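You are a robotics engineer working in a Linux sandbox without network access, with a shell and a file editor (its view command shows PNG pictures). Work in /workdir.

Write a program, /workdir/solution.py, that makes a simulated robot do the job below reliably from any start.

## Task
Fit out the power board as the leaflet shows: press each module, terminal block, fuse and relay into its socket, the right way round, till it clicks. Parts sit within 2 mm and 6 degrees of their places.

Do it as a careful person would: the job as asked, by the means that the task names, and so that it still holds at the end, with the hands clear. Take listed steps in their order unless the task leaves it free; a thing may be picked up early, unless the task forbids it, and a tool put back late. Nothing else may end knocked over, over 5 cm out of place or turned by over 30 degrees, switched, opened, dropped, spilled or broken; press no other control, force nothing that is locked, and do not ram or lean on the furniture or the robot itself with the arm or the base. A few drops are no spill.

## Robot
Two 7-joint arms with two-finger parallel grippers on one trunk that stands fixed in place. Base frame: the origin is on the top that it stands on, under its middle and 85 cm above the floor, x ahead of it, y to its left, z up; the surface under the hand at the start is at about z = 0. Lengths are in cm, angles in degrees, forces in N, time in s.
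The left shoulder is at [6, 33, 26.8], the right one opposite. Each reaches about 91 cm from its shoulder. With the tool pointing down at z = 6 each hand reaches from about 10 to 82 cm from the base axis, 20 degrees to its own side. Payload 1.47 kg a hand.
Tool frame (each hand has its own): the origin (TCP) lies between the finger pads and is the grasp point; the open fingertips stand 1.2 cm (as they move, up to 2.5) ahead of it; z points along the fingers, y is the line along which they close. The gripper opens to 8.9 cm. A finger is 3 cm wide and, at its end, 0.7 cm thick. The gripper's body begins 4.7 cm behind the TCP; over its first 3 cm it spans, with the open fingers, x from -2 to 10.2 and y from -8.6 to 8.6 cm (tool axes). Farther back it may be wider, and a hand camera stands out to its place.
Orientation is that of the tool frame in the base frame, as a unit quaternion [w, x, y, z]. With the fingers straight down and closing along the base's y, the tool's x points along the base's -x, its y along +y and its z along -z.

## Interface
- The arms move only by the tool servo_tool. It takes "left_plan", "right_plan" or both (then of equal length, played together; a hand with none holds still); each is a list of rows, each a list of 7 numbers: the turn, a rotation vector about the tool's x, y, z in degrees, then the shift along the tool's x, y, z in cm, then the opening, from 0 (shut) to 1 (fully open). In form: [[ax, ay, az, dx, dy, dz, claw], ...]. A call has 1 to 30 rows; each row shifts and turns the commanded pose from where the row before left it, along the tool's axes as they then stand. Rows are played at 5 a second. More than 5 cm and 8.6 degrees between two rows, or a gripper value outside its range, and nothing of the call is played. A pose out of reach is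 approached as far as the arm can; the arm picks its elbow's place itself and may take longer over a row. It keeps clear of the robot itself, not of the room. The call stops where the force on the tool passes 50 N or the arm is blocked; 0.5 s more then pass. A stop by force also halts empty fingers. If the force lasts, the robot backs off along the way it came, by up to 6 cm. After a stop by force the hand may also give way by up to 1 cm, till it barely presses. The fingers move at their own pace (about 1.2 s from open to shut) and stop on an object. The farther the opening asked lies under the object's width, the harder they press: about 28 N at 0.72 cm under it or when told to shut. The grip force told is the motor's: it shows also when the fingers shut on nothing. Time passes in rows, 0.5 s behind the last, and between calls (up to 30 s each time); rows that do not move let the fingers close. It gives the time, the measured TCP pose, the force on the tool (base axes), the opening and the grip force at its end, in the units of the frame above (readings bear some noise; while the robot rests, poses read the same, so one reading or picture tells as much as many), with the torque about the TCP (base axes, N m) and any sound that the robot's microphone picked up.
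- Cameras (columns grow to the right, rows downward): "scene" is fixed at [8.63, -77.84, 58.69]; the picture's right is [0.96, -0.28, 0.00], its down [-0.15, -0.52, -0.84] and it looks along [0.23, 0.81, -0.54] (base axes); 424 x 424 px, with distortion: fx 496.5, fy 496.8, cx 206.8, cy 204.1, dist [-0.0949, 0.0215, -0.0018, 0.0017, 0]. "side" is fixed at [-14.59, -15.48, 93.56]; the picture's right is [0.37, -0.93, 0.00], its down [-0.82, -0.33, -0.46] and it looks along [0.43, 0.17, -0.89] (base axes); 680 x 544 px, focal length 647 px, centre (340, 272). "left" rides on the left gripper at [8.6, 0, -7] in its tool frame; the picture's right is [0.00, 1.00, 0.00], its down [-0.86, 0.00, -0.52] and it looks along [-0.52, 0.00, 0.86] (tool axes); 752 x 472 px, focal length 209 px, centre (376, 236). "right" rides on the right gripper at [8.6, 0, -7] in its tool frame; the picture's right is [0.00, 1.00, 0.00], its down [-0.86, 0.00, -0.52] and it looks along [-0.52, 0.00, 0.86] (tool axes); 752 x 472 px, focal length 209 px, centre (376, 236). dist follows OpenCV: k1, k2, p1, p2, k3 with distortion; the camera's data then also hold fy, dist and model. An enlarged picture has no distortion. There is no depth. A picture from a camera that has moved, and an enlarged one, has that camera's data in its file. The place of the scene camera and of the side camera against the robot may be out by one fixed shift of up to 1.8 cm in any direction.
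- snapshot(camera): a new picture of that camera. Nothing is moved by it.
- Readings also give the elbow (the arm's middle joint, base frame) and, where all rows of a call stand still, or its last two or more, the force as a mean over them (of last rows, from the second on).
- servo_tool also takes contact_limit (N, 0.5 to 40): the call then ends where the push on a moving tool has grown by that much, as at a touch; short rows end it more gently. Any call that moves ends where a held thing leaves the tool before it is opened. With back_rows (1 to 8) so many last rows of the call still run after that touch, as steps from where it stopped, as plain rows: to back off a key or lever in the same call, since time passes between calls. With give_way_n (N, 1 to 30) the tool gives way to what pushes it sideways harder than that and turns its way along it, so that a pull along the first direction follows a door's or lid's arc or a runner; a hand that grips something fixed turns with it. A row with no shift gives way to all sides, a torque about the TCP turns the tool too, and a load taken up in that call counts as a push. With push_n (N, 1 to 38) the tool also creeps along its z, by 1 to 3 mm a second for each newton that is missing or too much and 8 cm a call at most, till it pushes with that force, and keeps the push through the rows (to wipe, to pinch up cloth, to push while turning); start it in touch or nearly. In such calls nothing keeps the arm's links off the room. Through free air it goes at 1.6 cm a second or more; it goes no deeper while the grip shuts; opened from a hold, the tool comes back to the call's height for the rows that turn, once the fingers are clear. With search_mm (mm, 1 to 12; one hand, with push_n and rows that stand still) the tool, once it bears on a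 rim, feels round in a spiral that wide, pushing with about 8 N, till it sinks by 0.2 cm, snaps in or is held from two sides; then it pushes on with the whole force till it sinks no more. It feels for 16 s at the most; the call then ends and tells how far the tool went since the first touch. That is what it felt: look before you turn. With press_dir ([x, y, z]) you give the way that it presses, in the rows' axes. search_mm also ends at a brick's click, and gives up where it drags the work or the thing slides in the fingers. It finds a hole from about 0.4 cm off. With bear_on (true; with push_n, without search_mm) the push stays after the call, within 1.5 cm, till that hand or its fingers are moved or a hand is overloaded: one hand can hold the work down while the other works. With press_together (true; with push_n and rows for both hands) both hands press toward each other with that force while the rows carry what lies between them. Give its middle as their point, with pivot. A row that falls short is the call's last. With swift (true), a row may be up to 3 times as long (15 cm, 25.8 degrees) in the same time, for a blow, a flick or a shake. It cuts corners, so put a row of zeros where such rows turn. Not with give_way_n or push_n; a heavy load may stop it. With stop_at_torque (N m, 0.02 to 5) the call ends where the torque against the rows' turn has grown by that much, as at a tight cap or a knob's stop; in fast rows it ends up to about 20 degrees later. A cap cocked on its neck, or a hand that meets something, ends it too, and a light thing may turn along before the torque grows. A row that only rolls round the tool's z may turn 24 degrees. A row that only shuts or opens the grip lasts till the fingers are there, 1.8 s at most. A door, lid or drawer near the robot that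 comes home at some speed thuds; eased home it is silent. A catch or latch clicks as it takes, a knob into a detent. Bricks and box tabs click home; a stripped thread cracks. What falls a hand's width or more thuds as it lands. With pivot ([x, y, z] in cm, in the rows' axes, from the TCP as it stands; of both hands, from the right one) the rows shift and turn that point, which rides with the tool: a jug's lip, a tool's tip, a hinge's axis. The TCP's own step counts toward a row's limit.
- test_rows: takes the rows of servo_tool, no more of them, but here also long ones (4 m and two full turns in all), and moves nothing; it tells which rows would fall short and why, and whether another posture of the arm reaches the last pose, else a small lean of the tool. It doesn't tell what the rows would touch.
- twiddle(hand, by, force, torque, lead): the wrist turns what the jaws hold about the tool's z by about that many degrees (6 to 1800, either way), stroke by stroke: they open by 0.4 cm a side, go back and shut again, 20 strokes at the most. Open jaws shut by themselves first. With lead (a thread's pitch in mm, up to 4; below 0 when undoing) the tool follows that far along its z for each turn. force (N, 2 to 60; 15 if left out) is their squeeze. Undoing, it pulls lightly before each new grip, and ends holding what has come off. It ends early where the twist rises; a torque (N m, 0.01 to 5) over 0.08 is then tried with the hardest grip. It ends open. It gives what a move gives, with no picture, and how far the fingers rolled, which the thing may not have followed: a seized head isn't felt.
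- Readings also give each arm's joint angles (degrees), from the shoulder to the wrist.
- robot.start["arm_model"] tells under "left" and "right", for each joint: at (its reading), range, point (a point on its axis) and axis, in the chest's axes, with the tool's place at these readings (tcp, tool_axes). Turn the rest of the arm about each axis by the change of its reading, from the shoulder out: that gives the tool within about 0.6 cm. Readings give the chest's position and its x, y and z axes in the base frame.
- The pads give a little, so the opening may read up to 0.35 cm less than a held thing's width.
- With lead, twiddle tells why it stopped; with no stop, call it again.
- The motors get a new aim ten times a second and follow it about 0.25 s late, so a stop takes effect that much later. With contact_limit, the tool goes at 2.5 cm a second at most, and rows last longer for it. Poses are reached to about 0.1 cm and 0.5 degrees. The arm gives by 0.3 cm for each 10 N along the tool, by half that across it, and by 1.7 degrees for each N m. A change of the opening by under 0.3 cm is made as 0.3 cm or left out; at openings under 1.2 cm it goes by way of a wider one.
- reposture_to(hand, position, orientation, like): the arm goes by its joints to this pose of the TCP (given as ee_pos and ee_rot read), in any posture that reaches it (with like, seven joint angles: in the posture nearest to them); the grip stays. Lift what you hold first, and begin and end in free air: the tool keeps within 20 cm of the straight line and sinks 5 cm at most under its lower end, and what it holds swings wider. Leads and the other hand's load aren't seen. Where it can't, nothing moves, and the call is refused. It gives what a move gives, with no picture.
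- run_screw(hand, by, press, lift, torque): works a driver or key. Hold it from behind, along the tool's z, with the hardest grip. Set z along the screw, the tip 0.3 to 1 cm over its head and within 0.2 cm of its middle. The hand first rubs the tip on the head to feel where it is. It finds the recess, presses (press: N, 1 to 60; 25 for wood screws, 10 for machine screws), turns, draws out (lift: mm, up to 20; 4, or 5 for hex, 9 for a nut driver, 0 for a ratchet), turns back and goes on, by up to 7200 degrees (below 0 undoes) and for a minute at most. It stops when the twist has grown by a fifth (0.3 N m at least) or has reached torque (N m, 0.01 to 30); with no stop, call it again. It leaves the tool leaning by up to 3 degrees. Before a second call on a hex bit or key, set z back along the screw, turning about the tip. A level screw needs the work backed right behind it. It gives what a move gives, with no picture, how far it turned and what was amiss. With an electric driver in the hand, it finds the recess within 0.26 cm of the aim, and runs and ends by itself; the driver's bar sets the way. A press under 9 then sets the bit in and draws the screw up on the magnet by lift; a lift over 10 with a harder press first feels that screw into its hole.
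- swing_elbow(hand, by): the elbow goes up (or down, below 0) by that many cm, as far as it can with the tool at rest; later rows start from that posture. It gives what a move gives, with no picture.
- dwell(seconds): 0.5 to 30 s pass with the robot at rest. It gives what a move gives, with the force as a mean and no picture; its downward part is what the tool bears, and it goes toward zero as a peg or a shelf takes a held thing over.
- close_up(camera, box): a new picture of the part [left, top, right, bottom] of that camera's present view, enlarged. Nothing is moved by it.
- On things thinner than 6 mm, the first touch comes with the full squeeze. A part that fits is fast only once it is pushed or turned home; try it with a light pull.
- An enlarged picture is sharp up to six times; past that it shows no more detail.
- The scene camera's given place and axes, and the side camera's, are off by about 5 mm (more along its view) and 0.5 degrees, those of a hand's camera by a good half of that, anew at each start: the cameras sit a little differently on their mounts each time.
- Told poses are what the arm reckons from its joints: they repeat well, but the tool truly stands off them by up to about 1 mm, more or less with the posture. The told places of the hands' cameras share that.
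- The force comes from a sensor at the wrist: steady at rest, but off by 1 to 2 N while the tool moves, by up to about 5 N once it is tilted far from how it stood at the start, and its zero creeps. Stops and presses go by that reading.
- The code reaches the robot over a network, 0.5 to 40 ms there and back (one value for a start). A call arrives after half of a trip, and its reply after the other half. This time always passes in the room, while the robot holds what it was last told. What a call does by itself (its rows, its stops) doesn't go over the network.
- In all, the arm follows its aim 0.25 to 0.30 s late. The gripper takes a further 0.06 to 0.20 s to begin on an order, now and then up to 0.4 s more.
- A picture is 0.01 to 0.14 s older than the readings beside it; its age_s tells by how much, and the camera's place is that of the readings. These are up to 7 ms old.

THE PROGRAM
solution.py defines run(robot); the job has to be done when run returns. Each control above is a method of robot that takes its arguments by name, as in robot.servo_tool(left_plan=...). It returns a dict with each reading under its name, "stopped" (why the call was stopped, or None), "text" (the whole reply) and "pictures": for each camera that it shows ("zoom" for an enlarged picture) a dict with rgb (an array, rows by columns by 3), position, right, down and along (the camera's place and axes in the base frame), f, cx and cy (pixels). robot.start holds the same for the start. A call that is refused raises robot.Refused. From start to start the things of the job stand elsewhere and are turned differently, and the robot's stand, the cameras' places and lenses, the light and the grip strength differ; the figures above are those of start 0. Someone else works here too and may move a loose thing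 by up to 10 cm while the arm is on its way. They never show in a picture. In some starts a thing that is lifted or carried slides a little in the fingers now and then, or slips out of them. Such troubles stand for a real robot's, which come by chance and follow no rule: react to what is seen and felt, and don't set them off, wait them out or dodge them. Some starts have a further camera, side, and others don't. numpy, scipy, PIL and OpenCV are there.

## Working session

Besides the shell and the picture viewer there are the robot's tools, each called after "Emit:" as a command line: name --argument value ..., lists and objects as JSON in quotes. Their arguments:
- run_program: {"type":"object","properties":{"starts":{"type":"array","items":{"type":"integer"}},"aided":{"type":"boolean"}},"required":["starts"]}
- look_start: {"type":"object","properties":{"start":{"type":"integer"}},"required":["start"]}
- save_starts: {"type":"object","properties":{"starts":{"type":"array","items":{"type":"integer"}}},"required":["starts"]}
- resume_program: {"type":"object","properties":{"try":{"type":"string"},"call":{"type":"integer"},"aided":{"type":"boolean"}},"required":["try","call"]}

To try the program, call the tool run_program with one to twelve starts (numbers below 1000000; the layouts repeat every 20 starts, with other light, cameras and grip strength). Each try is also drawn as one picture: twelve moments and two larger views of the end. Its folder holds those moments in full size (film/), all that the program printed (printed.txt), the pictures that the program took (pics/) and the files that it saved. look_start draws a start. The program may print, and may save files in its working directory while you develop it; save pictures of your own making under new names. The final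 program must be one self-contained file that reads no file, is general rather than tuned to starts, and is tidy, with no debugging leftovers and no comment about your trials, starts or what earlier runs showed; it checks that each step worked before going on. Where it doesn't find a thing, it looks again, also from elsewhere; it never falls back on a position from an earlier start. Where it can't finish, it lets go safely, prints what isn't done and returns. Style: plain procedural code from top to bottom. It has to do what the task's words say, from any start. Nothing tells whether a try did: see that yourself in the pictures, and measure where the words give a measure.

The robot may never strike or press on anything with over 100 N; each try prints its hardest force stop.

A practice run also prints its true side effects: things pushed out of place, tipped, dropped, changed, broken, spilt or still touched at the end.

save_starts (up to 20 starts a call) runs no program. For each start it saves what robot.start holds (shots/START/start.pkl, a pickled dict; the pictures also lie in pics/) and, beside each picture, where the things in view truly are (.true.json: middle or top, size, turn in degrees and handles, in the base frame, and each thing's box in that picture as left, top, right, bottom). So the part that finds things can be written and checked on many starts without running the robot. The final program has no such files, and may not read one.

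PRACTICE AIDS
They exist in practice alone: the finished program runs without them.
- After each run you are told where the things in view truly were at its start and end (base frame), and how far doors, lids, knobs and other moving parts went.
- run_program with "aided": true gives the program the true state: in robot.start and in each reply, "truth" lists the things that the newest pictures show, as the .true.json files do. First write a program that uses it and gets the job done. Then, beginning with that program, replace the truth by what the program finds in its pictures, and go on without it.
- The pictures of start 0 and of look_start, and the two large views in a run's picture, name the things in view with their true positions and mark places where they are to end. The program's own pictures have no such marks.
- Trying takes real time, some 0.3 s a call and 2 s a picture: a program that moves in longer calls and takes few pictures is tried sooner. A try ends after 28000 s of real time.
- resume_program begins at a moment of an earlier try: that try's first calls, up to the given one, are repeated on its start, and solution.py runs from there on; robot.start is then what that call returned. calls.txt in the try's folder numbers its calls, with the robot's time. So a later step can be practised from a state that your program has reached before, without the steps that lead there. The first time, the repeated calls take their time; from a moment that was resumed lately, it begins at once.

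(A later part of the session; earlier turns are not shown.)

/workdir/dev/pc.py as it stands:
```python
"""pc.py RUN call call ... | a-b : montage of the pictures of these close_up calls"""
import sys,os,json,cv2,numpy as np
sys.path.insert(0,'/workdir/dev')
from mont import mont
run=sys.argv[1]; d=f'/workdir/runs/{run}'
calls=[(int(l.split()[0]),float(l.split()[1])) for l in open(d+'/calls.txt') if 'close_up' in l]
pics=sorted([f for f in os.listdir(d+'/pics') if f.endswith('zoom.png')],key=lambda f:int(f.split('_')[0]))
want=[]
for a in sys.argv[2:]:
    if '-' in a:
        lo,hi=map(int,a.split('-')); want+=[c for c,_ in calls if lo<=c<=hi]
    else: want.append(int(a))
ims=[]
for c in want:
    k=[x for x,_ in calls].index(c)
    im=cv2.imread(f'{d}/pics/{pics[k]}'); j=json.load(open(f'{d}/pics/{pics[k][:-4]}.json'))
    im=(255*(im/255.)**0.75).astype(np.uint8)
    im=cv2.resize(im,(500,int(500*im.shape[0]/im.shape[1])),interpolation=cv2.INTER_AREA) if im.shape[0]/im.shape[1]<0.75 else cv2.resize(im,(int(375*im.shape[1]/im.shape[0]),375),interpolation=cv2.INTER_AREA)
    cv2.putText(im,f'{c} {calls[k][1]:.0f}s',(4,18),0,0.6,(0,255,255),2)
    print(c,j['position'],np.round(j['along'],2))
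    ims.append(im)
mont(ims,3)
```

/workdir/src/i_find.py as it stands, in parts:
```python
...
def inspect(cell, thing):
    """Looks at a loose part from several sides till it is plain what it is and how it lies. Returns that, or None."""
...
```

View /tmp/m.png

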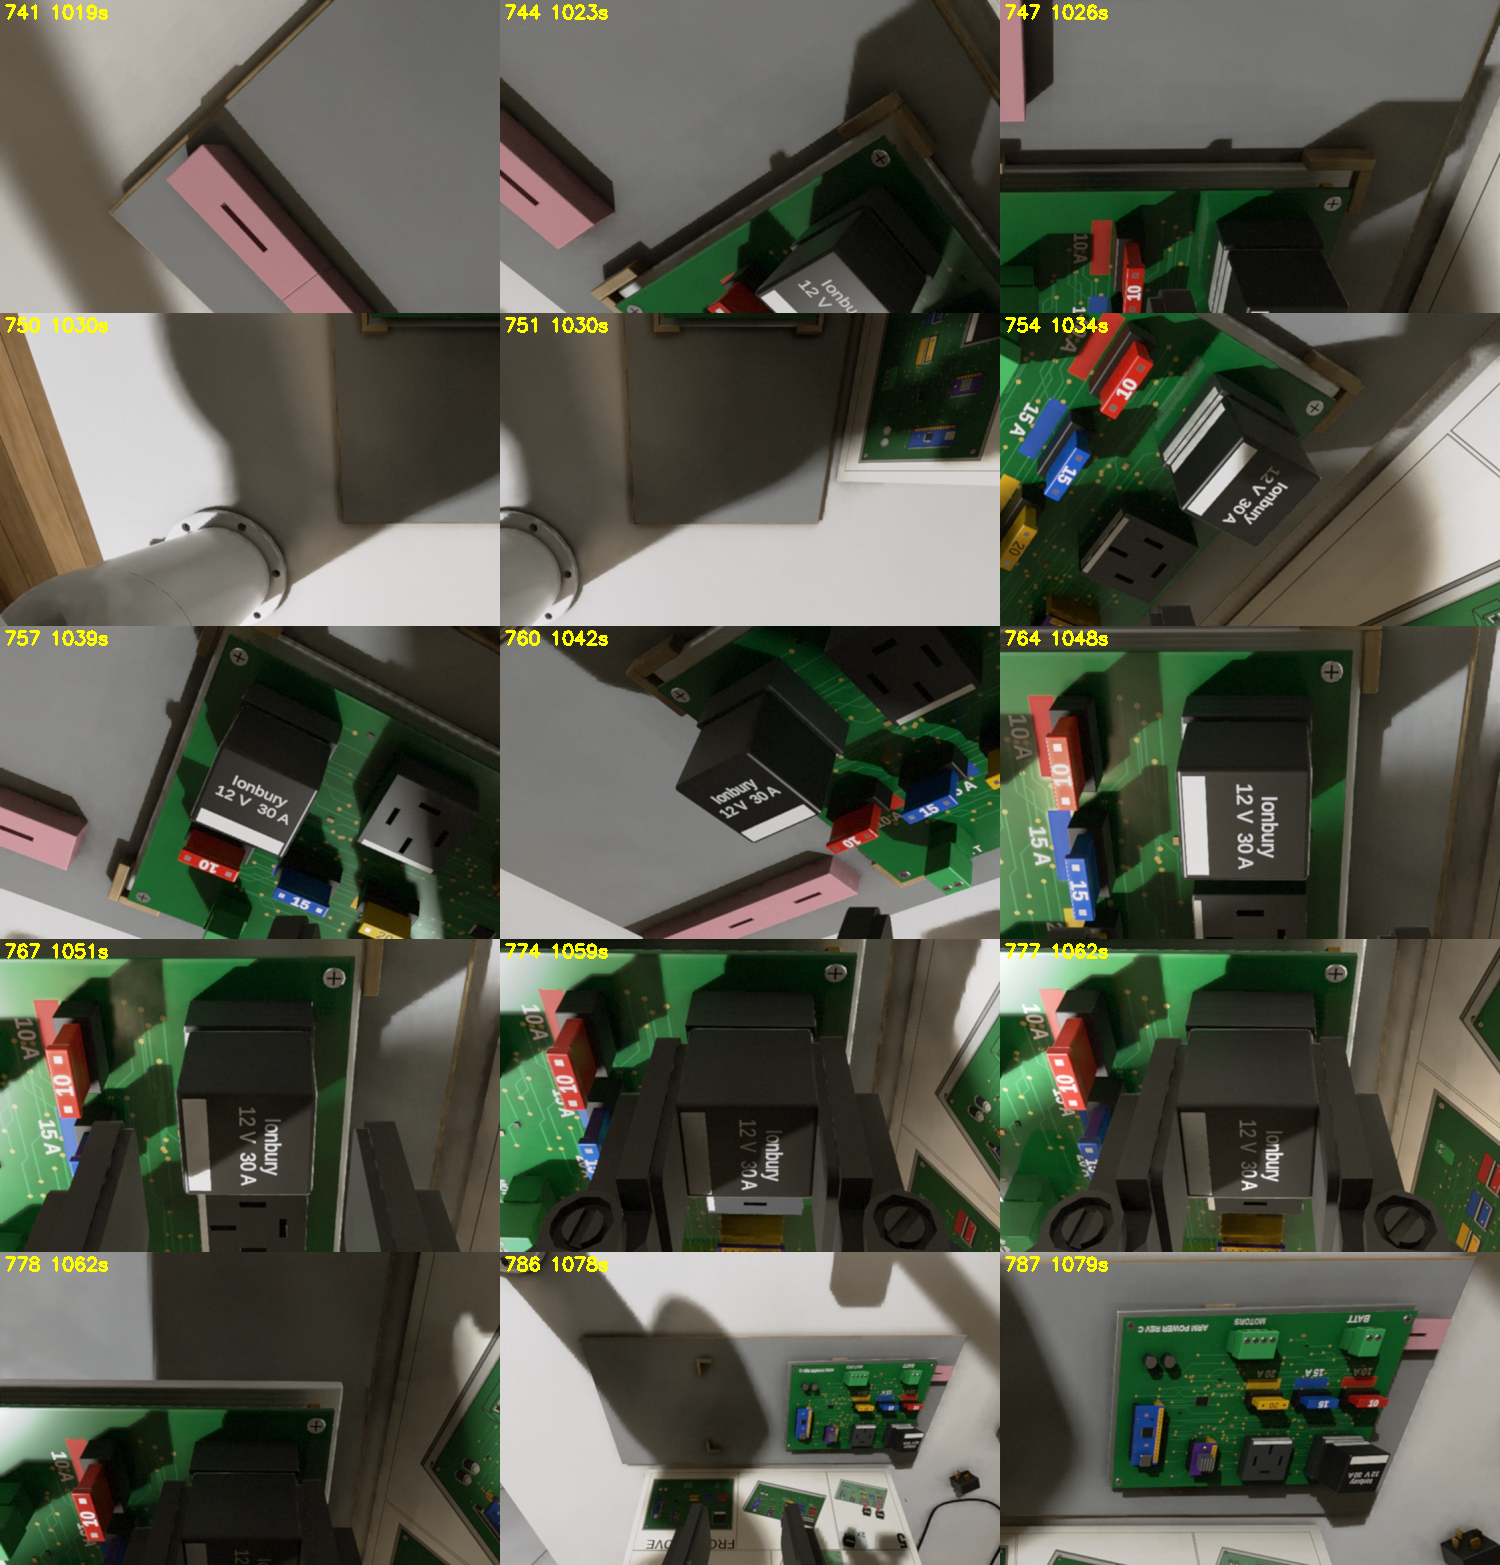

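```bash
cd /workdir && cat src/i_find.py
```

```text
# ---------------------------------------- finding the parts

LOOK_ALIKES = {"black": ("hole",), "yellow": ("gold",)}


def patches(cell, view, paint):
    """Places where a picture from above shows a patch of this paint that is no part of the board or the bench."""
    image = cv2.resize(view.image, None, fx=1 / 3, fy=1 / 3, interpolation=cv2.INTER_AREA)
    origin = view.eye[:3, 3]
    sight = rays(view, 3 * np.stack(np.meshgrid(*map(np.arange, image.shape[1::-1])), -1) + 1)
    scale = view.f / 3 / origin[2]
    known = np.full(image.shape[:2], -1)
    for model, T in board_covers(cell):
        box = first_hit(model, carry(inverse(T), origin), sight.reshape(-1, 3) @ T[:3, :3])[0].reshape(known.shape)
        known = np.where(box >= 0, model.paint[box], known)
    own = np.isin(known, [PAINT_INDEX[name] for name in (paint, *LOOK_ALIKES.get(paint, ()))])
    level = np.log(image.mean(-1) + 6)
    ring = [np.array([[1, 0, 3.2 * scale * np.cos(a)], [0, 1, 3.2 * scale * np.sin(a)]])
            for a in np.arange(12) * np.pi / 6]
    around = np.sort([cv2.warpAffine(cv2.blur(level, (5, 5)), way, level.shape[::-1], borderMode=cv2.BORDER_REPLICATE)
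                      for way in ring], axis=0)
    if paint == "black":
        evidence = np.clip(around[4] - level - 0.2, 0, 2) ** 2 * (np.linalg.norm(chroma(image), axis=-1) < 0.3)
    else:
        evidence = np.clip(paint_evidence(image)[PAINT_INDEX[paint]] + 0.3, 0, 1)
    if paint == "green":
        evidence[(cv2.dilate((known >= 0).astype(np.uint8), np.ones((7, 7))) > 0) & (level < around[6] + 0.25)] = 0
    evidence[cv2.dilate(own.astype(np.uint8), np.ones((5, 5))) > 0] = 0
    smooth = cv2.GaussianBlur(evidence.astype(np.float32), (0, 0), (1.0 if paint == "black" else 0.6) * scale)
    rows, columns = np.nonzero((smooth == cv2.dilate(smooth, np.ones((int(2.5 * scale) | 1,) * 2))) & (smooth > 0.07))
    found = []
    for row, column in sorted(zip(rows, columns), key=lambda place: -smooth[place]):
        way = sight[row, column] / sight[row, column, 2]
        place = origin + way * (1.5 - origin[2])
        place = origin + way * (ground(cell, place[None])[0] + (2.0 if paint == "black" else 0.7) - origin[2])
        line = np.c_[origin + way * (np.arange(3.5, 20)[:, None] - origin[2]), np.zeros(17)]
        in_plain_sight = gaps(line, np.concatenate([cell.bench, cell.stand])).min() > 0
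        if place[0] > -4 and in_plain_sight and not hidden(view, place[None] + [0, 0, 0.5])[0]:
            found.append(place)
    return found[:5]


def middle_of(thing):
    return carry(thing.pose, thing.kind.middle)


def bench_view(cell, arm, target, half):
    """A picture in which the mat and the foam count as hiding what is behind them."""
    view = look(cell, arm, target, half)
    view.blockers.append((COVER, cell.site))
    return view


def wanted(cell, kind):
    """How many parts of a kind are still to be fitted."""
    return sum(part.kind is kind and not part.fitted for part in cell.parts)


def rank(cell, thing):
    """The board is full of things that look like parts, so what seems to lie on it comes last."""
    return thing.score * (0.4 if on_board(cell, middle_of(thing)) else 1)


def scan(cell, y, yaw, kind_on_board=None):
    """Looks down on the strip of the bench about y and notes the loose parts there."""
    arm = cell.arms[int(y > 0)]
    park(cell, arm.other)
    upright = turn(z=arm.side * yaw) @ DOWN @ turn(y=8)
    poses = [shift(x, y, 35) @ upright @ shift(*-arm.mount[:3, 3]) for x in (13 + yaw / 20, 16, 19, 23)]
    if not visit(cell, arm, poses, worst=8):
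        return
    settle(cell)
    found = [thing for thing in cell.loose if abs(middle_of(thing)[1] - y) > 12]
    for x in (10, cell.board[0, 3] + 2):
        view = bench_view(cell, arm, (x, y, 0), 11.5 if yaw % 180 == 0 else 15)
        for kind in KINDS:
            for place in patches(cell, view, kind.paint) if wanted(cell, kind) else ():
                if kind is kind_on_board or not on_board(cell, place):
                    found.append(pose_in(cell, kind, [view], place, 1.6 if kind is RELAY else 0.9))
    cell.loose = []
    for thing in sorted(found, key=lambda thing: -rank(cell, thing)):
        room = [np.linalg.norm((middle_of(thing) - middle_of(other))[:2])
                - 0.7 * max(thing.kind.radius, other.kind.radius) for other in cell.loose]
        if thing.score > thing.kind.sure / 4 and min(room, default=1) > 0:
            cell.loose.append(thing)


def next_viewpoint(cell, target, sights, slant):
    """Takes a camera to where it sees target from a new side. Returns its arm, or None."""
    options = []
    for arm, bearing in itertools.product(cell.arms, range(0, 360, 30)):
        sight = (turn(z=bearing) @ turn(y=-slant))[:3, :3] @ [0, 0, -1]
        line = np.c_[target - sight * np.arange(4.0, 20)[:, None], np.zeros(16)]
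        novelty = min([np.degrees(np.arccos(min(sight @ other, 1))) for other in sights], default=60)
        if novelty > 25 and gaps(line, np.concatenate([cell.bench, cell.stand])).min() > 1:
            poses = viewing_poses(arm, target, bearing, slant, 20)
            costs = [effort(arm, postures_for(arm, T), reading(cell, arm, "joint angles")).min(initial=99)
                     for T in poses]
            options.append((min(costs) - 0.08 * min(novelty, 55) + 2 * (not parked(cell, arm.other)), arm, poses))
    for _, arm, poses in sorted(options, key=lambda option: option[0])[:8]:
        park(cell, arm.other)
        if visit(cell, arm, poses, worst=8, gap=TRAVEL_GAP):
            settle(cell)
            return arm
    return None


def at_rest(cell, kind, T):
    """The pose with the small errors taken out that would have the part tilt on level ground, or float over it."""
    faces = kind.rests_on @ T[:3, :3].T
    tilt = np.degrees(np.cross(faces[faces[:, 2].argmin()], [0, 0, -1]))
    middle = shift(*carry(T, kind.middle))
    for guess in ([middle @ turn(*tilt) @ inverse(middle) @ T] if faces[:, 2].min() < -0.997 else []) + [T]:
        corners = carry(guess, kind.corners)
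        afloat = corners[:, 2] - ground(cell, corners)
        if abs(afloat.min()) < 0.2 and (guess is T or (afloat < afloat.min() + 0.02).sum() > 2):
            return shift(z=-afloat.min()) @ guess
    return T


def inspect(cell, thing):
    """Looks at a loose part from several sides till it is plain what it is and how it lies. Returns that, or None."""
    cell.loose = [other for other in cell.loose if other is not thing]
    target, views, best = middle_of(thing), [], None
    for slant in (35, 35, 50, 55, 50):
        arm = next_viewpoint(cell, target, [unit(target - view.eye[:3, 3]) for view in views], slant)
        if arm is None:
            continue
        views.append(bench_view(cell, arm, target, thing.kind.radius + 1.8))
        views[-1].blockers += board_covers(cell)
        if len(views) > 1:
            kinds = [kind for kind in KINDS if kind.paint == thing.kind.paint and wanted(cell, kind)]
            best = max((pose_in(cell, kind, views, target, 0.9) for kind in kinds), key=lambda found: found.score)
            if best.merit < 0.1 or best.merit > 0.2 and best.lead > 2:
                break
    if best is None or best.merit < 0.2:
        return None
    best.pose, best.score = at_rest(cell, best.kind, best.pose), best.score / len(views)
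    cell.loose.append(best)
    return best


def find(cell, part, afresh):
    """Finds a loose part of the right kind. Returns it with its pose, or None.

    The search begins where it was last seen, and ends at its socket, against which it hardly stands out.
    """
    kind, middle = part.kind, cell.board[1, 3]
    strips = sorted(middle + np.array([-30, -11, 11, 30]), key=lambda strip: abs(strip - part.last_seen))
    plan = [(part.last_seen, 0, kind if abs(part.last_seen - middle) < 10 else None)]
    plan += [(strip, 0, None) for strip in strips if abs(strip - part.last_seen) > 4] + [(middle, 0, kind)]
    plan += [(middle + offset, 90, kind) for offset in (0, -20, 20, -40, 40, -58)]
    tried = []
    for strip in plan if afresh else [None] + plan:
        if strip:
            scan(cell, *strip)
        for thing in sorted([thing for thing in cell.loose if thing.kind.paint == kind.paint],
                            key=lambda thing: (thing.kind is not kind, -rank(cell, thing)))[:3]:
            doubtful = thing.kind is not kind or thing.score < kind.sure
            untried = all(np.linalg.norm(middle_of(thing) - place) > 1.5 for place in tried)
            if untried and not (doubtful and strip in [None] + plan[:4]):
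                tried += [middle_of(thing)] if strip else []
                found = inspect(cell, thing)
                if found and found.kind is kind:
                    part.last_seen = middle_of(found)[1]
                    return found
    found = inspect(cell, Record(kind=kind, pose=cell.board @ part.seat @ shift(z=kind.pins)))
    return found if found and found.kind is kind else None
```

```bash
cd /workdir
cat src/k_handle.py
```

```text
# ---------------------------------------- picking up, putting down and passing from hand to hand

def held(cell, arm):
    """The pose of what the hand holds."""
    return tool(cell, arm) @ arm.load.in_hand


def view_of(cell, arm, kind, T, covers=(), shadowless=False):
    """A close picture of the part at T, taken at rest."""
    settle(cell)
    view = bench_view(cell, arm, carry(T, kind.middle), kind.radius + 1.0)
    view.blockers += covers
    view.shadowless = shadowless
    return view


def close_in(cell, arm, kind, T, grip, covers=()):
    """Looks at the part from two distances and lines the open fingers up just short of it. Returns its pose."""
    views = []
    short = fingertip(grip.width) - carry(inverse(grip.pose), kind.corners)[:, 2].min() + 0.5
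    for last in (False, True):
        views.append(view_of(cell, arm, kind, T, covers, bool(covers)))
        T, merit = track(cell, kind, views, T, [(0.2, 0.2, 0.2, 0, 0, 0)])
        if merit < 0.15:
            raise Setback(f"the {kind.name} is no longer where it was")
        move(cell, arm, T @ grip.pose @ shift(z=-short - 0.4 * (not last)), 1.5, contact_limit=6)
    return T


def slide_over(cell, arm, kind, T, grip):
    """Slides the open fingers over the part. A grip that reaches down to the bench goes by touch."""
    goal = T @ grip.pose
    tips = carry(goal, [(x, y * grip.opening / 2, fingertip(grip.width)) for x in (-1.6, 1.6) for y in (-1, 1)])
    height = (tips[:, 2] - ground(cell, tips)).min()
    by_touch = height < 0.6 and tips[:, 2].min() < carry(T, kind.corners)[:, 2].min() + 0.12
    stopped = glide(cell, arm, goal @ shift(z=by_touch * (min(height, 0) - 0.25)), 0.3, contact_limit=3)
    if by_touch and not stopped:
        glide(cell, arm, goal @ shift(z=max(height, 0) + 0.25), 0.05, contact_limit=2)
    if carry(inverse(goal), tool(cell, arm)[:3, 3])[2] < min(height, 0) - 0.3:
        raise Setback(f"the fingers met something on their way to the {kind.name}")


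def between_pads(in_hand, grip):
    """The part's pose in the hand once the pads have squared and centred it."""
    off = in_hand @ grip.pose
    return shift(off[0, 3], 0, off[2, 3]) @ turn(y=turn_vector(off[:3, :3])[1]) @ inverse(grip.pose)


def grasp(cell, arm, kind, T, grip):
    """Shuts the fingers on a part and checks by their opening that they have it squarely."""
    slide_over(cell, arm, kind, T, grip)
    width = set_fingers(cell, arm, grip.width - 0.75 if grip.width > 1.2 and grip.firmness < 0.6 else 0)
    if abs(width - grip.width) > 0.25:
        set_fingers(cell, arm, grip.opening)
        raise Setback(f"the {kind.name} did not come squarely between the fingers")
    arm.load = Record(kind=kind, grip=grip, in_hand=between_pads(inverse(tool(cell, arm)) @ T, grip))


def pinch(cell, arm, kind, T, grip):
    """Closes the fingers bit by bit on a part that may turn between them."""
    slide_over(cell, arm, kind, T, grip)
    for under in (0.4, 0.8, 1.2):
        if set_fingers(cell, arm, grip.width - under) > 0.3 and reading(cell, arm, "gripper_force") > 10:
            arm.load = Record(kind=kind, grip=grip, in_hand=inverse(tool(cell, arm)) @ T)
            return
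    set_fingers(cell, arm, grip.opening)
    raise Setback(f"the {kind.name} did not stay between the fingers")


def seen_in_hand(cell, kind, view, T):
    """Where a picture shows a part that was held at T, and how well.

    If it slides between the pads, it is likeliest to go down; a wide turn has to show clearly. A shift along the line
    of sight alone does not show at all.
    """
    down_the_pads = (view.tool @ turn(y=arctan(-view.tool[2, 0], -view.tool[2, 2])))[:3, :3]
    slides = [(0.02, 0.01, 0.4, 0, 1, 0), (0.15, 0.03, 0.3, 0.4, 6, 0.4)]
    seen, merit = track(cell, kind, [view], T, slides, down_the_pads)
    if merit < 0.2 and apart(seen, T)[1] > 7:
        seen, merit = track(cell, kind, [view], T, slides[:1], down_the_pads)
    sight, slide = unit(carry(T, kind.middle) - view.eye[:3, 3]), carry(seen, kind.middle) - carry(T, kind.middle)
    if np.linalg.norm(np.cross(slide, sight)) < 0.3 * np.linalg.norm(slide):
        seen = shift(*-(slide @ sight) * sight) @ seen
    return seen, merit


def check_hold(cell, arm):
    """Looks how the part sits in the hand, in case it has slid."""
    load = arm.load
    if abs(reading(cell, arm, "opening") - load.grip.width) > 0.25:
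        raise Setback(f"the {load.kind.name} is no longer squarely between the fingers")
    view = view_of(cell, arm, load.kind, held(cell, arm), shadowless=True)
    seen, merit = seen_in_hand(cell, load.kind, view, view.tool @ load.in_hand)
    if merit < 0.02:
        raise Setback(f"the {load.kind.name} has shifted in the fingers")
    load.in_hand = inverse(view.tool) @ seen
    return view


def approach(cell, arm, T, opening, posture):
    """Brings the hand onto its line of approach to T. Each time it sets out for a place, that gets less favoured."""
    park(cell, arm.other)
    set_fingers(cell, arm, opening)
    cell.failed.append((arm, T))
    if not visit(cell, arm, [backed_off(T)], posture):
        raise Setback(f"the {arm.name} arm finds no way to the part")


def way_from_under(cell, thing):
    """How a part that is tucked under the board's edge has to be drawn out before it can come up; else zero."""
    corners, edge = carry(inverse(cell.board) @ thing.pose, thing.kind.corners), np.array([6.0, 9.3])
    under = corners[(corners[:, 2] < 0.1) & (abs(corners[:, :2]) < edge).all(1), :2]
    if corners[:, 2].min() > -0.5 or not len(under):
        return np.zeros(3)
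    depth = (edge - abs(under)).max(0)
    return cell.board[:3, depth.argmin()] * np.sign(under[0, depth.argmin()]) * (depth.min() + 0.4)


def pick_up(cell, thing, pickup, take=grasp):
    """Goes to a loose part, takes it and lifts it clear of the bench."""
    arm, grip = pickup.arm, pickup.grip
    approach(cell, arm, thing.pose @ grip.pose, grip.opening, pickup.posture)
    cell.loose = [other for other in cell.loose if other is not thing]
    take(cell, arm, thing.kind, close_in(cell, arm, thing.kind, thing.pose, grip), grip)
    if way_from_under(cell, thing).any():
        move(cell, arm, shift(*way_from_under(cell, thing)) @ aim(cell, arm), 0.2, contact_limit=6)
    lifted = shift(z=1.2) @ aim(cell, arm)
    stopped = glide(cell, arm, lifted, 0.6)
    if stopped not in (None, OUT_OF_REACH):
        raise Setback(f"the {thing.kind.name} did not come up: {stopped}")
    move(cell, arm, shift(z=-1.2) @ backed_off(lifted), 2.5)


def drag(cell, thing, plan):
    """Presses a fingertip lightly on a part and slides it along the bench, as far as it goes easily."""
    arm, kind = plan.arm, thing.kind
    approach(cell, arm, thing.pose @ plan.grip.pose, plan.grip.opening, plan.posture)
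    view = view_of(cell, arm, kind, thing.pose, board_covers(cell))
    T, merit = track(cell, kind, [view], thing.pose, [(0.2, 0.2, 0.02, 0, 0, 0)])
    if merit < 0.1:
        raise Setback(f"the {kind.name} is no longer where it was")
    start = T @ plan.grip.pose
    if not glide(cell, arm, shift(z=0.3) @ start @ shift(z=-0.4), 1.5, contact_limit=4):
        unloaded = reading(cell, arm, "wrist_force")
        glide(cell, arm, shift(z=-0.5) @ start, 0.08, contact_limit=2)
        for before, after in zip([np.eye(4)] + plan.way, plan.way):
            press(cell, arm, LIGHT_PRESS, unloaded, start[2, 3] - 1.2)
            glide(cell, arm, after @ inverse(before) @ aim(cell, arm), 0.15)
            thing.pose = after @ T
            if np.linalg.norm((reading(cell, arm, "wrist_force") - unloaded)[:2]) > 1.5 * LIGHT_PRESS:
                break
    move(cell, arm, backed_off(shift(z=0.5) @ tool(cell, arm)), 1.5, contact_limit=10)


def release(cell, arm, play=0.2):
    """Opens the fingers just enough to let go."""
    set_fingers(cell, arm, max(arm.load.grip.opening, reading(cell, arm, "opening") + 2 * play))
    arm.load = None


def open_and_leave(cell, arm, distance, play=0.2):
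    """Lets go and draws the hand straight back."""
    release(cell, arm, play)
    goal = aim(cell, arm) @ shift(z=-distance)
    stopped = glide(cell, arm, goal, 1.0, contact_limit=10)
    if stopped and apart(goal, tool(cell, arm))[0] > distance / 3:
        raise Setback(f"the {arm.name} hand does not get clear of the part: {stopped}")


def set_down_here(cell, arm):
    """Lowers what the hand holds till it touches, and lets go."""
    kind = arm.load.kind
    corners = carry(held(cell, arm), kind.corners)
    drop = (corners[:, 2] - ground(cell, corners)).min()
    if not glide(cell, arm, shift(z=0.8 - drop) @ aim(cell, arm), 1.5, contact_limit=4):
        glide(cell, arm, shift(z=-1.4) @ aim(cell, arm), 0.08, contact_limit=2)
    cell.loose.append(Record(kind=kind, pose=held(cell, arm), score=9))
    open_and_leave(cell, arm, 8, 0.6)


def put_down(cell, arm, keep_from=()):
    """Sets what the hand holds down in the open, well away from the places keep_from."""
    load, T = arm.load, tool(cell, arm)
    axes = pose(T[:3, :3]) if T[2, 2] < -0.7 else DOWN
    park(cell, arm.other)
    for place in free_spots(cell, T[:3, 3]):
        if any(np.linalg.norm(place - other) <= 12 for other in keep_from):
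            continue
        poses = []
        for yaw in range(0, 360, 30):
            lying = turn(z=yaw) @ axes @ load.in_hand
            lowest = min(carry(lying, load.kind.corners)[:, 2].min(),
                         moved(turn(z=yaw) @ axes, hand_shape(round(arm.opening, 1)).tips)[:, 2].min())
            goal = shift(*place - carry(lying, load.kind.middle) * [1, 1, 0] - [0, 0, lowest]) @ turn(z=yaw) @ axes
            if cost_at(cell, arm, goal, arm.opening, solids_around(cell, None))[0] < 8:
                poses.append(shift(z=7.5) @ goal)
        if visit(cell, arm, poses):
            return set_down_here(cell, arm)
    raise Setback(f"the {arm.name} hand finds no place to put the {load.kind.name} down")


def right_way_round(kind, view, T):
    """Whether a view of the part's top agrees with T better than with T turned about its upright."""
    lens = evidence_about(view, carry(T, kind.middle))
    fits = [fit_pose(kind.model, T @ turn(z=yaw), [view], (0.05, 0.05, 0.05, 1, 1, 1), (0.06, 0.03))[0]
            for yaw in (0, 90, 180, 270)]
    scores = [exact_score(kind, lens, fit)[0] for fit in fits]
    return kind.either_way or scores[0] > max(scores) - 0.3


def meet(cell, giver, taking, meeting):
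    """Brings the part to the meeting place, or to another if need be, and the other hand to where it sees it."""
    load = giver.load
    for _ in range(4):
        if (meeting and visit(cell, giver, [meeting.pose @ inverse(load.in_hand)], meeting.postures[0])
                and visit(cell, giver.other, [held(cell, giver) @ taking.pose @ shift(z=-7)], meeting.postures[1])):
            return
        meeting = plan_meeting(cell, giver, Record(pose=inverse(load.in_hand), opening=load.grip.opening), taking)
    raise Setback("the hands find no way to meet")


def hand_over(cell, giver, plan):
    """The other hand takes the part with the grip that it is put in with."""
    taker, kind, taking = giver.other, giver.load.kind, plan.taking
    check_hold(cell, giver)
    set_fingers(cell, taker, taking.opening)
    meet(cell, giver, taking, plan.meeting)
    first = check_hold(cell, giver)
    covers = [(hand_shape(round(giver.opening, 1)).model, tool(cell, giver))]
    second = view_of(cell, taker, kind, held(cell, giver), covers, True)
    seen, _ = track(cell, kind, [second], held(cell, giver), [(0.15, 0.15, 0.15, 0, 0, 0)])
    as_it_seemed = right_way_round(kind, second, seen)
    between_arms = shift(*(seen - held(cell, giver))[:3, 3])
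    second.eye = inverse(between_arms) @ second.eye
    squared, _ = fit_pose(kind.model, held(cell, giver), [first, second],
                          (0.03, 0.03, 0.03, 2, 2, 2), (0.08, 0.05, 0.03, 0.015))
    grasp(cell, taker, kind, close_in(cell, taker, kind, between_arms @ squared, taking, covers), taking)
    open_and_leave(cell, giver, 7)
    check_hold(cell, taker)
    travel(cell, giver, REST, surroundings(cell, giver))
    if not as_it_seemed:
        raise Setback(f"the {kind.name} is not the way round that it seemed")
```

```bash
cd /workdir && cat src/g_board.py; cat src/e_space.py
```

```text
# ---------------------------------------- finding the board, and how each camera sits on its hand

def chroma(image):
    """Colour without brightness."""
    level = image.mean(-1, keepdims=True)
    return (image - level) / (level + 6)


def top_view(view, height, corner, size, scale):
    """The picture laid onto a level plane (rows along x, columns along y), and where it shows that plane."""
    xs, ys = np.meshgrid(*(corner[k] + np.arange(int(size[k] * scale)) / scale for k in (0, 1)), indexing="ij")
    points = np.stack([xs, ys, np.full(xs.shape, height)], -1)
    coarse = points[::4, ::4]
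    unseen = hidden(view, coarse.reshape(-1, 3)).reshape(coarse.shape[:2]).astype(np.uint8)
    unseen = cv2.resize(cv2.dilate(unseen, np.ones((3, 3))), xs.shape[::-1], interpolation=cv2.INTER_NEAREST)
    return sample(view.image, project(view, points)[0]), unseen == 0


def fitted_covers(cell, board):
    """The fitted parts as things that can hide the board."""
    return [(part.kind.model, board @ part.seat) for part in cell.parts if part.fitted]


def board_in(cell, view):
    """The board's pose in a picture from above and how well the picture confirms it."""
    corner, scale, reach = np.array([-5.0, -60.0]), 3, 42
    image, seen = top_view(view, -TABLE, corner, (75, 120), scale)
    green = np.where(seen, np.clip(chroma(image) @ [-0.5, 1, -0.5], 0, 0.2) - 0.1, 0).astype(np.float32)
    steps = np.arange(-reach, reach + 1) / scale
    above = np.array(list(itertools.product(steps, steps, [5.0])))
    box = first_hit(BOARD, above, np.broadcast_to([0, 0, -1.0], above.shape))[0].reshape(len(steps), -1)
    rim = (box < 0) & (cv2.dilate((box >= 0).astype(np.uint8), np.ones((11, 11))) > 0)
    pattern = ((box == 0).astype(np.float32) - rim - 0.5 * (box > 0)).astype(np.float32)
    yaws = np.arange(0, 360, 5.0)
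    turned = [cv2.warpAffine(pattern, cv2.getRotationMatrix2D((reach, reach), yaw, 1), pattern.shape) for yaw in yaws]
    likeness = np.array([cv2.filter2D(green, -1, one, borderType=cv2.BORDER_CONSTANT) for one in turned])
    fits = []
    for _ in range(3):
        k, row, column = np.unravel_index(likeness.argmax(), likeness.shape)
        likeness[:, max(row - 30, 0):row + 30, max(column - 30, 0):column + 30] = -np.inf
        guess = shift(*corner + np.array([row, column]) / scale, -TABLE) @ turn(z=yaws[k])
        for T in (guess, guess @ turn(z=180)):
            covered = Record(**{**vars(view), "blockers": view.blockers + fitted_covers(cell, T)})
            fits.append(fit_pose(BOARD, T, [covered], (1, 1, 0.6, 0.3, 0.3, 4), (0.8, 0.5, 0.3, 0.2, 0.1)))
    return max(fits, key=lambda fit: fit[1])


def set_white(arm, view):
    """Takes the camera's colour cast from the bright part of a picture of the bench."""
    colours = view.image[::4, ::4].reshape(-1, 3)
    level = colours.mean(1)
    bright = (level > np.percentile(level, 45)) & (colours.max(1) < 245)
    cast = np.median(colours[bright] / level[bright, None], axis=0)
    arm.white = arm.white * cast
    view.image /= cast


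def board_covers(cell):
    """The board and all that is fitted to it, as things that can hide a part."""
    return [(BOARD, cell.board)] + fitted_covers(cell, cell.board)


def place_board(cell, board, site):
    """Notes where the board is. The site is where it stood at first, and with it all else on the bench."""
    cell.board, cell.site, cell.bench, cell.board_lost = board, site, bench_solids(site, board), False


def find_board(cell):
    """Looks for the board from above, at the start or when it may have been moved."""
    arm = cell.arms[0]
    park(cell, arm.other)
    for x, y in ((28, -6), (28, 8), (26, -20), (34, 0), (20, -8)):
        if visit(cell, arm, [shift(x, y, 28) @ DOWN]):
            settle(cell)
            view = look(cell, arm, (x, y, 0), 24)
            set_white(arm, view)
            board, support = board_in(cell, view)
            if support > 0.42 and cell.site is None:
                return place_board(cell, board, board)
            if support > 0.42:
                view = look(cell, arm, board[:3, 3], 11)
                level = shift(*board[:2, 3], cell.site[2, 3]) @ turn(z=arctan(board[1, 0], board[0, 0]))
                view.blockers += fitted_covers(cell, level)
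                board, _ = fit_pose(BOARD, level, [view], (0.5, 0.5, 0, 0, 0, 2), (0.5, 0.3, 0.2, 0.1, 0.05))
                return place_board(cell, board, cell.site)
    if cell.board_lost:
        raise Setback("the power board is not to be seen")


def board_about(view, guess):
    """The board's pose in a picture by a camera that may sit a good way off its told place, and the support for it."""
    fits = []
    for x, y in sorted(itertools.product((0, 1.1, -1.1, 2.2, -2.2), repeat=2), key=np.linalg.norm):
        fits.append(fit_pose(BOARD, shift(x, y) @ guess, [view], (1, 1, 1, 2, 2, 2),
                             (0.8, 0.6, 0.5, 0.4, 0.3, 0.2, 0.12, 0.06, 0.03)))
        if fits[-1][1] > 0.55:
            break
    return max(fits, key=lambda fit: fit[1])


def board_sightings(cell, arm):
    """Views of the board from several sides and in unlike postures, each with the board's pose as it shows there."""
    park(cell, arm.other)
    middle, sightings = cell.board[:3, 3], []
    for yaw, sideways, forward, elbow in ((0, 0, 0, 0), (0, 0, 32, 0), (0, 28, -18, -40), (90, 0, 30, 40),
                                          (90, 0, -25, 0), (180, 0, -28, 40), (180, 25, 10, -60)):
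        near = reading(cell, arm, "joint angles") + elbow * np.array([1, 0, -1, 0, 0, 0, 0])
        for share, aside in ((1, 0), (1, 35), (0.6, 0), (0.6, 35)):
            axes = turn(z=arm.side * (yaw + aside)) @ DOWN
            axes = axes @ turn(x=arm.side * sideways * share) @ turn(y=forward * share)
            poses = [shift(*middle) @ axes @ shift(*-arm.mount[:3, 3] - [-4, 0, back]) for back in (22, 25)]
            if visit(cell, arm, poses, near, worst=8, gap=1.0):
                settle(cell)
                if not sightings:
                    set_white(arm, look(cell, arm, middle, 20))
                view = look(cell, arm, middle, 8)
                board, support = board_about(view, cell.board)
                sightings += [(view, board)] if support > 0.42 else []
                break
    if len(sightings) < 3:
        raise Setback(f"the {arm.name} camera does not get a clear look at the board")
    return sightings


def calibrate(cell):
    """Learns where the board is, how each camera sits on its hand and how far each joint is off its reading."""
    sightings = [board_sightings(cell, arm) for arm in cell.arms]
    level = shift(*cell.board[:3, 3]) @ turn(z=arctan(cell.board[1, 0], cell.board[0, 0]))
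    corners = np.array(list(itertools.product((-5, 5), (-7, 7), (0,))))

    def unpack(x):
        board = shift(*x[:3]) @ level @ turn(z=x[3])
        return board, [(NOMINAL_MOUNT @ shift(*y[:3]) @ turn(*y[3:6]), y[6:]) for y in x[4:].reshape(2, 13)]

    def misses(x):
        board, settings = unpack(x)
        found = [x / ([2, 2, 2, 4] + ([0.4] * 6 + [0.15] * 7) * 2)]
        for arm, (mount, zero), seen in zip(cell.arms, settings, sightings):
            for view, shown in seen:
                lens = Record(eye=true_tool(arm, view.tool, view.joints, zero) @ mount, f=view.f, centre=view.centre)
                pixels, depth = project(lens, carry(board, corners))
                off = pixels - project(view, carry(shown, corners))[0]
                found.append((off * depth[:, None] / view.f / 0.025).ravel())
        return np.concatenate(found)

    board, settings = unpack(least_squares(misses, np.zeros(30), loss="soft_l1", f_scale=2.0).x)
    place_board(cell, board, board)
    for arm, (mount, zero) in zip(cell.arms, settings):
        arm.mount, arm.zero = mount, zero


# ---------------------------------------- what must not be bumped

TABLE, MAT_TOP, FOAM_TOP = -2.08, -1.18, -0.18
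WIDEST = 8.89
LOOSE_PARTS_HEIGHT = 4.8
DRAWN_BACK = 32

# What loose parts lie on, and what can hide them: table, mat and fuse foam, in the frame of the board's site.
GROUND = build_model([block(150, 150, (-9, TABLE), "bench", edges=False),
                      block(9.1, 25, (-9, MAT_TOP), "bench", edges=False),
                      block(about(-4.8, 0.3), about(17.8, 6.3), (-9, FOAM_TOP - 0.65), "bench")], 3)
COVER = build_model([block(9.0, 24.9, (-9, MAT_TOP - 0.15), "bench"),
                     block(about(-4.8, 0.75), about(17.8, 6.25), (-9, FOAM_TOP - 0.05), "bench")], 9)


def balls_of(blocks, spacing):
    """Balls (x, y, z, radius) spread over the surfaces of rounded boxes."""
    balls = []
    for row in solids_of(blocks):
        counts = np.ceil(2 * row[12:15] / spacing).astype(int) + 1
        grid = np.array(list(itertools.product(*(np.linspace(-1, 1, n) for n in counts))))
        grid = grid[abs(grid).max(1) == 1]
        balls.append(np.c_[row[9:12] + grid * row[12:15], np.full(len(grid), row[15])])
    return np.concatenate(balls)


def as_solids(balls):
    return np.c_[np.tile(np.eye(3).ravel(), (len(balls), 1)), balls[:, :3], np.zeros((len(balls), 3)), balls[:, 3]]


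def moved(T, balls):
    """Balls that are given in the frame T, in the frame that T is given in."""
    return np.c_[carry(T, balls[:, :3]), balls[:, 3]]


def gaps(balls, solids, within=4.0):
    """How far each ball is from the nearest solid, as long as that is less than within."""
    def distances(points, some):
        axes = some[:, :9].reshape(-1, 3, 3)
        local = (points @ axes.transpose(1, 0, 2).reshape(3, -1)).reshape(len(points), -1, 3)
        out = abs(local - np.einsum("nj,njk->nk", some[:, 9:12], axes)) - some[:, 12:15]
        x, y, z = np.maximum(out, 0).transpose(2, 0, 1)
        inside = np.minimum(np.maximum(np.maximum(out[..., 0], out[..., 1]), out[..., 2]), 0)
        return np.sqrt(x * x + y * y + z * z) + inside - some[:, 15]

    flat = balls.reshape(-1, 4)
    middle = (flat[:, :3].min(0) + flat[:, :3].max(0)) / 2
    spread = (np.linalg.norm(flat[:, :3] - middle, axis=1) + flat[:, 3]).max()
    near = solids[distances(middle[None], solids)[0] < spread + within]
    if not len(near):
        return np.full(balls.shape[:-1], within)
    return np.minimum(distances(flat[:, :3], near).min(1) - flat[:, 3], within).reshape(balls.shape[:-1])


def fingertip(opening):
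    """How far the fingertips stand ahead of the tool's origin."""
    return np.sqrt(5.5 ** 2 - (opening / 2 - 0.9) ** 2) - 2.97


def finger_blocks(opening):
    """The two fingers in the tool's frame."""
    tip, blocks = fingertip(opening), []
    for side in (1, -1):
        inner = side * opening / 2
        blocks += [block(1.6, (inner, inner + side * 0.72), (tip - 4.3, tip), "black"),
                   block(0.9, (inner + side * 0.5, inner + side * 1.4), (tip - 4.3, tip - 0.65), "black")]
    return blocks


def palm_blocks(opening):
    """The gripper's body and the fingers' links in the tool's frame."""
    tip = fingertip(opening)
    blocks = [block(2.7, 5.2, (-8, -4.4), "white", 1.0), block(3.6, 5.3, (-15, -7), "white", 1.5),
              block((-5.3, -3), 1.8, (-15, -8.3), "black")]
    for side in (1, -1):
        inner = side * opening / 2
        blocks += [block(1.55, (inner, inner + side * 2.2), (tip - 7.2, tip - 3.7), "black", 0.4),
                   block(1.2, (inner + side, inner + side * 4.9), (-8, tip - 5.3), "black", 0.6)]
    return blocks


CAMERA_BLOCKS = [block((6.3, 10.2), 2.3, (-10.7, -6.7), "black", 0.5), block((3, 7.5), 1.0, (-13.5, -9), "black", 1.0)]
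LINK_BALLS = np.array([  # link, place in its frame, radius
    (0, 0, 0, -22, 5), (0, 0, 0, -16, 5), (0, 0, 0, -10, 5), (0, 0, 0, -5, 5.5), (0, 0, 0, 0, 6),
    (1, 0, 6.5, 0, 6), (1, 0, 5, 8, 5.5), (1, 0, 1, 15, 5),
    (2, -4, 0, -9, 5), (2, 0, 3, 0, 5.5),
    (3, 0, -4, 0, 5.5), (3, -4, -3, 6, 5), (3, -7.75, 0, 12, 4.5), (3, -7.75, 0, 19, 4.5),
    (4, 0, -3, -9, 4.5), (4, 0, -6, -4, 4.3), (4, 0, -6, 0, 4.3),
    (5, 0, 1.5, 0, 4.3), (5, -4, 0, 0, 4.5), (5, -7.6, 0, 1, 4.5), (5, -7.6, 0, 6, 4.3),
    (6, 0, 2, -11.5, 4), (6, 0, -2, -11.5, 4), (6, 0, 2.7, -6.5, 3), (6, 0, -2.7, -6.5, 3),
    (6, 8.3, 0, -8.7, 3), (6, -4, 0, -11, 2.5), (6, 0, 0, -0.5, 2.8)])
LINKS = LINK_BALLS[:, 0].astype(int)
MAY_MEET = (LINKS[:, None] - LINKS[None, :] >= 3) & ((LINKS[None, :] < 2) | (LINKS[:, None] == 6))


@functools.lru_cache(maxsize=None)
def hand_shape(opening):
    """The hand at an opening: as solids, as balls of several finenesses, and as a model that hides things."""
    fingers, rest = finger_blocks(opening), palm_blocks(opening) + CAMERA_BLOCKS
    return Record(solids=solids_of(fingers + rest), body=balls_of(rest, 1.6), coarse=balls_of(fingers + rest, 4.4),
                  tips=balls_of(fingers, 0.55), model=build_model(fingers + palm_blocks(opening), 99))


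def arm_balls(arm, postures):
    """Balls that cover an arm's links, for each posture."""
    axes, origins = link_frames(arm, postures)
    mirror = np.array([1, arm.signs[0], 1])
    centres = np.stack([origins[link] + axes[link] @ (mirror * row[1:4]) for link, row in zip(LINKS, LINK_BALLS)], 1)
    return np.concatenate([centres, np.broadcast_to(LINK_BALLS[:, 4:], centres.shape[:2] + (1,))], -1)


def arm_solids(arm, posture, opening):
    """An arm as an obstacle for the other one, with the berth that the robot itself wants between them."""
    links = as_solids(arm_balls(arm, posture)[0][LINKS < 6] + [0, 0, 0, 1.2])
    return np.concatenate([links, placed(tool_at(arm, posture), hand_shape(round(opening, 1)).solids)])


def arm_gaps(arm, postures, solids):
    """For each posture how far the arm stays from the solids and from itself."""
    balls = arm_balls(arm, postures)
    a, b = np.nonzero(MAY_MEET)
    own = np.linalg.norm(balls[:, a, :3] - balls[:, b, :3], axis=-1) - balls[:, a, 3] - balls[:, b, 3]
    return np.minimum(gaps(balls[:, (LINKS > 0) & (LINKS < 6)], solids).min(1), own.min(1))


def stand_solids(arms):
    """The post between the arms, and the flanges under them."""
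    blocks = [block(4.7, 4.7, (-5, 14.7), bevel=4.7), block((-10, 8), 3.2, (10, 13.5))]
    post = solids_of([block(2.4, 2.4, (-3, 80), bevel=2.4)], shift(z=12) @ turn(y=-12))
    flanges = [solids_of([block(6.1, 2.6, (0, 1.2))], shift(*arm.shoulder[:2]) @ turn(z=angle))
               for arm in arms for angle in range(0, 180, 45)]
    columns = [solids_of([block(4.7, 4.7, (-5, 19), bevel=4.7)], shift(*arm.shoulder[:2])) for arm in arms]
    return np.concatenate([solids_of(blocks), post] + flanges + columns)


def berth_solids(arms):
    """The room about the post and under the shoulders that the robot keeps its hands out of."""
    balls = [(x, 0, 6.15, 7.25) for x in (-1.75, 0, 1.75)] + [(x, 0, z, 6.5) for x in (-1, 1) for z in (11, 14, 17, 20)]
    under_shoulders = [np.add(balls, [*arm.shoulder[:2], 0, 0]) for arm in arms]
    return as_solids(np.concatenate([[(0, 0, 4.1, 5.6)]] + under_shoulders))


def unseen_bench_solids():
    """Until the board is found, all that the bench may hold: low things, the leaflet, and tall things behind."""
    return solids_of([block(150, 150, (-9, 15)), block((36, 150), 150, (-9, 22)),
                      block((DRAWN_BACK + 10, 150), 150, (-9, 120))])


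def bench_solids(site, board):
    """All that is fixed on the bench.

    The table, mat, fuse foam, bench tools, drawers, shelf and leaflet are set up about the site. The board with its
    brackets and sockets may have been moved from there.
    """
    blocks = [block(150, 150, (TABLE - 9, TABLE)), block(9.1, 25, (TABLE - 9, MAT_TOP)),
              block(about(-4.8, 0.8), about(17.8, 6.3), (TABLE, FOAM_TOP)),
              block((-7, 4.5), (36, 42), (TABLE, 2.2)), block((-1.4, 3.6), (36.4, 42), (0, 4.1)),
              block((-7, 4.5), (42, 51), (TABLE, 5)), block((-15, 50), (51, 100), (TABLE, 12)),
              block((29, 70), 150, (TABLE, 120)), block((19, 70), (35, 150), (TABLE, 120))]
    leaflet = solids_of([block((0, 15), (-21.5, 23.5), (0, 30.2))], site @ shift(10.3, 0, TABLE) @ turn(y=26))
    mounted = [block(6.0, 9.3, (TABLE, 0)), block(6.3, 9.65, (TABLE, -0.85)),
               block((-5.0, -3.6), (-7.4, -5.0), (0, 1.2))]
    for x, y in itertools.product((1, -1), repeat=2):
        mounted += [block((x * 4.5, x * 6.72), (y * 7.9, y * 10.07), (TABLE, -0.42)),
                    block((x * 5, x * 5.8), (y * 8.3, y * 9.1), (0, 0.25))]
    mounted += [b for b in board_blocks() if b.high[2] - b.low[2] > 0.5]
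    return np.concatenate([solids_of(blocks, site), leaflet, solids_of(mounted, board)])
```

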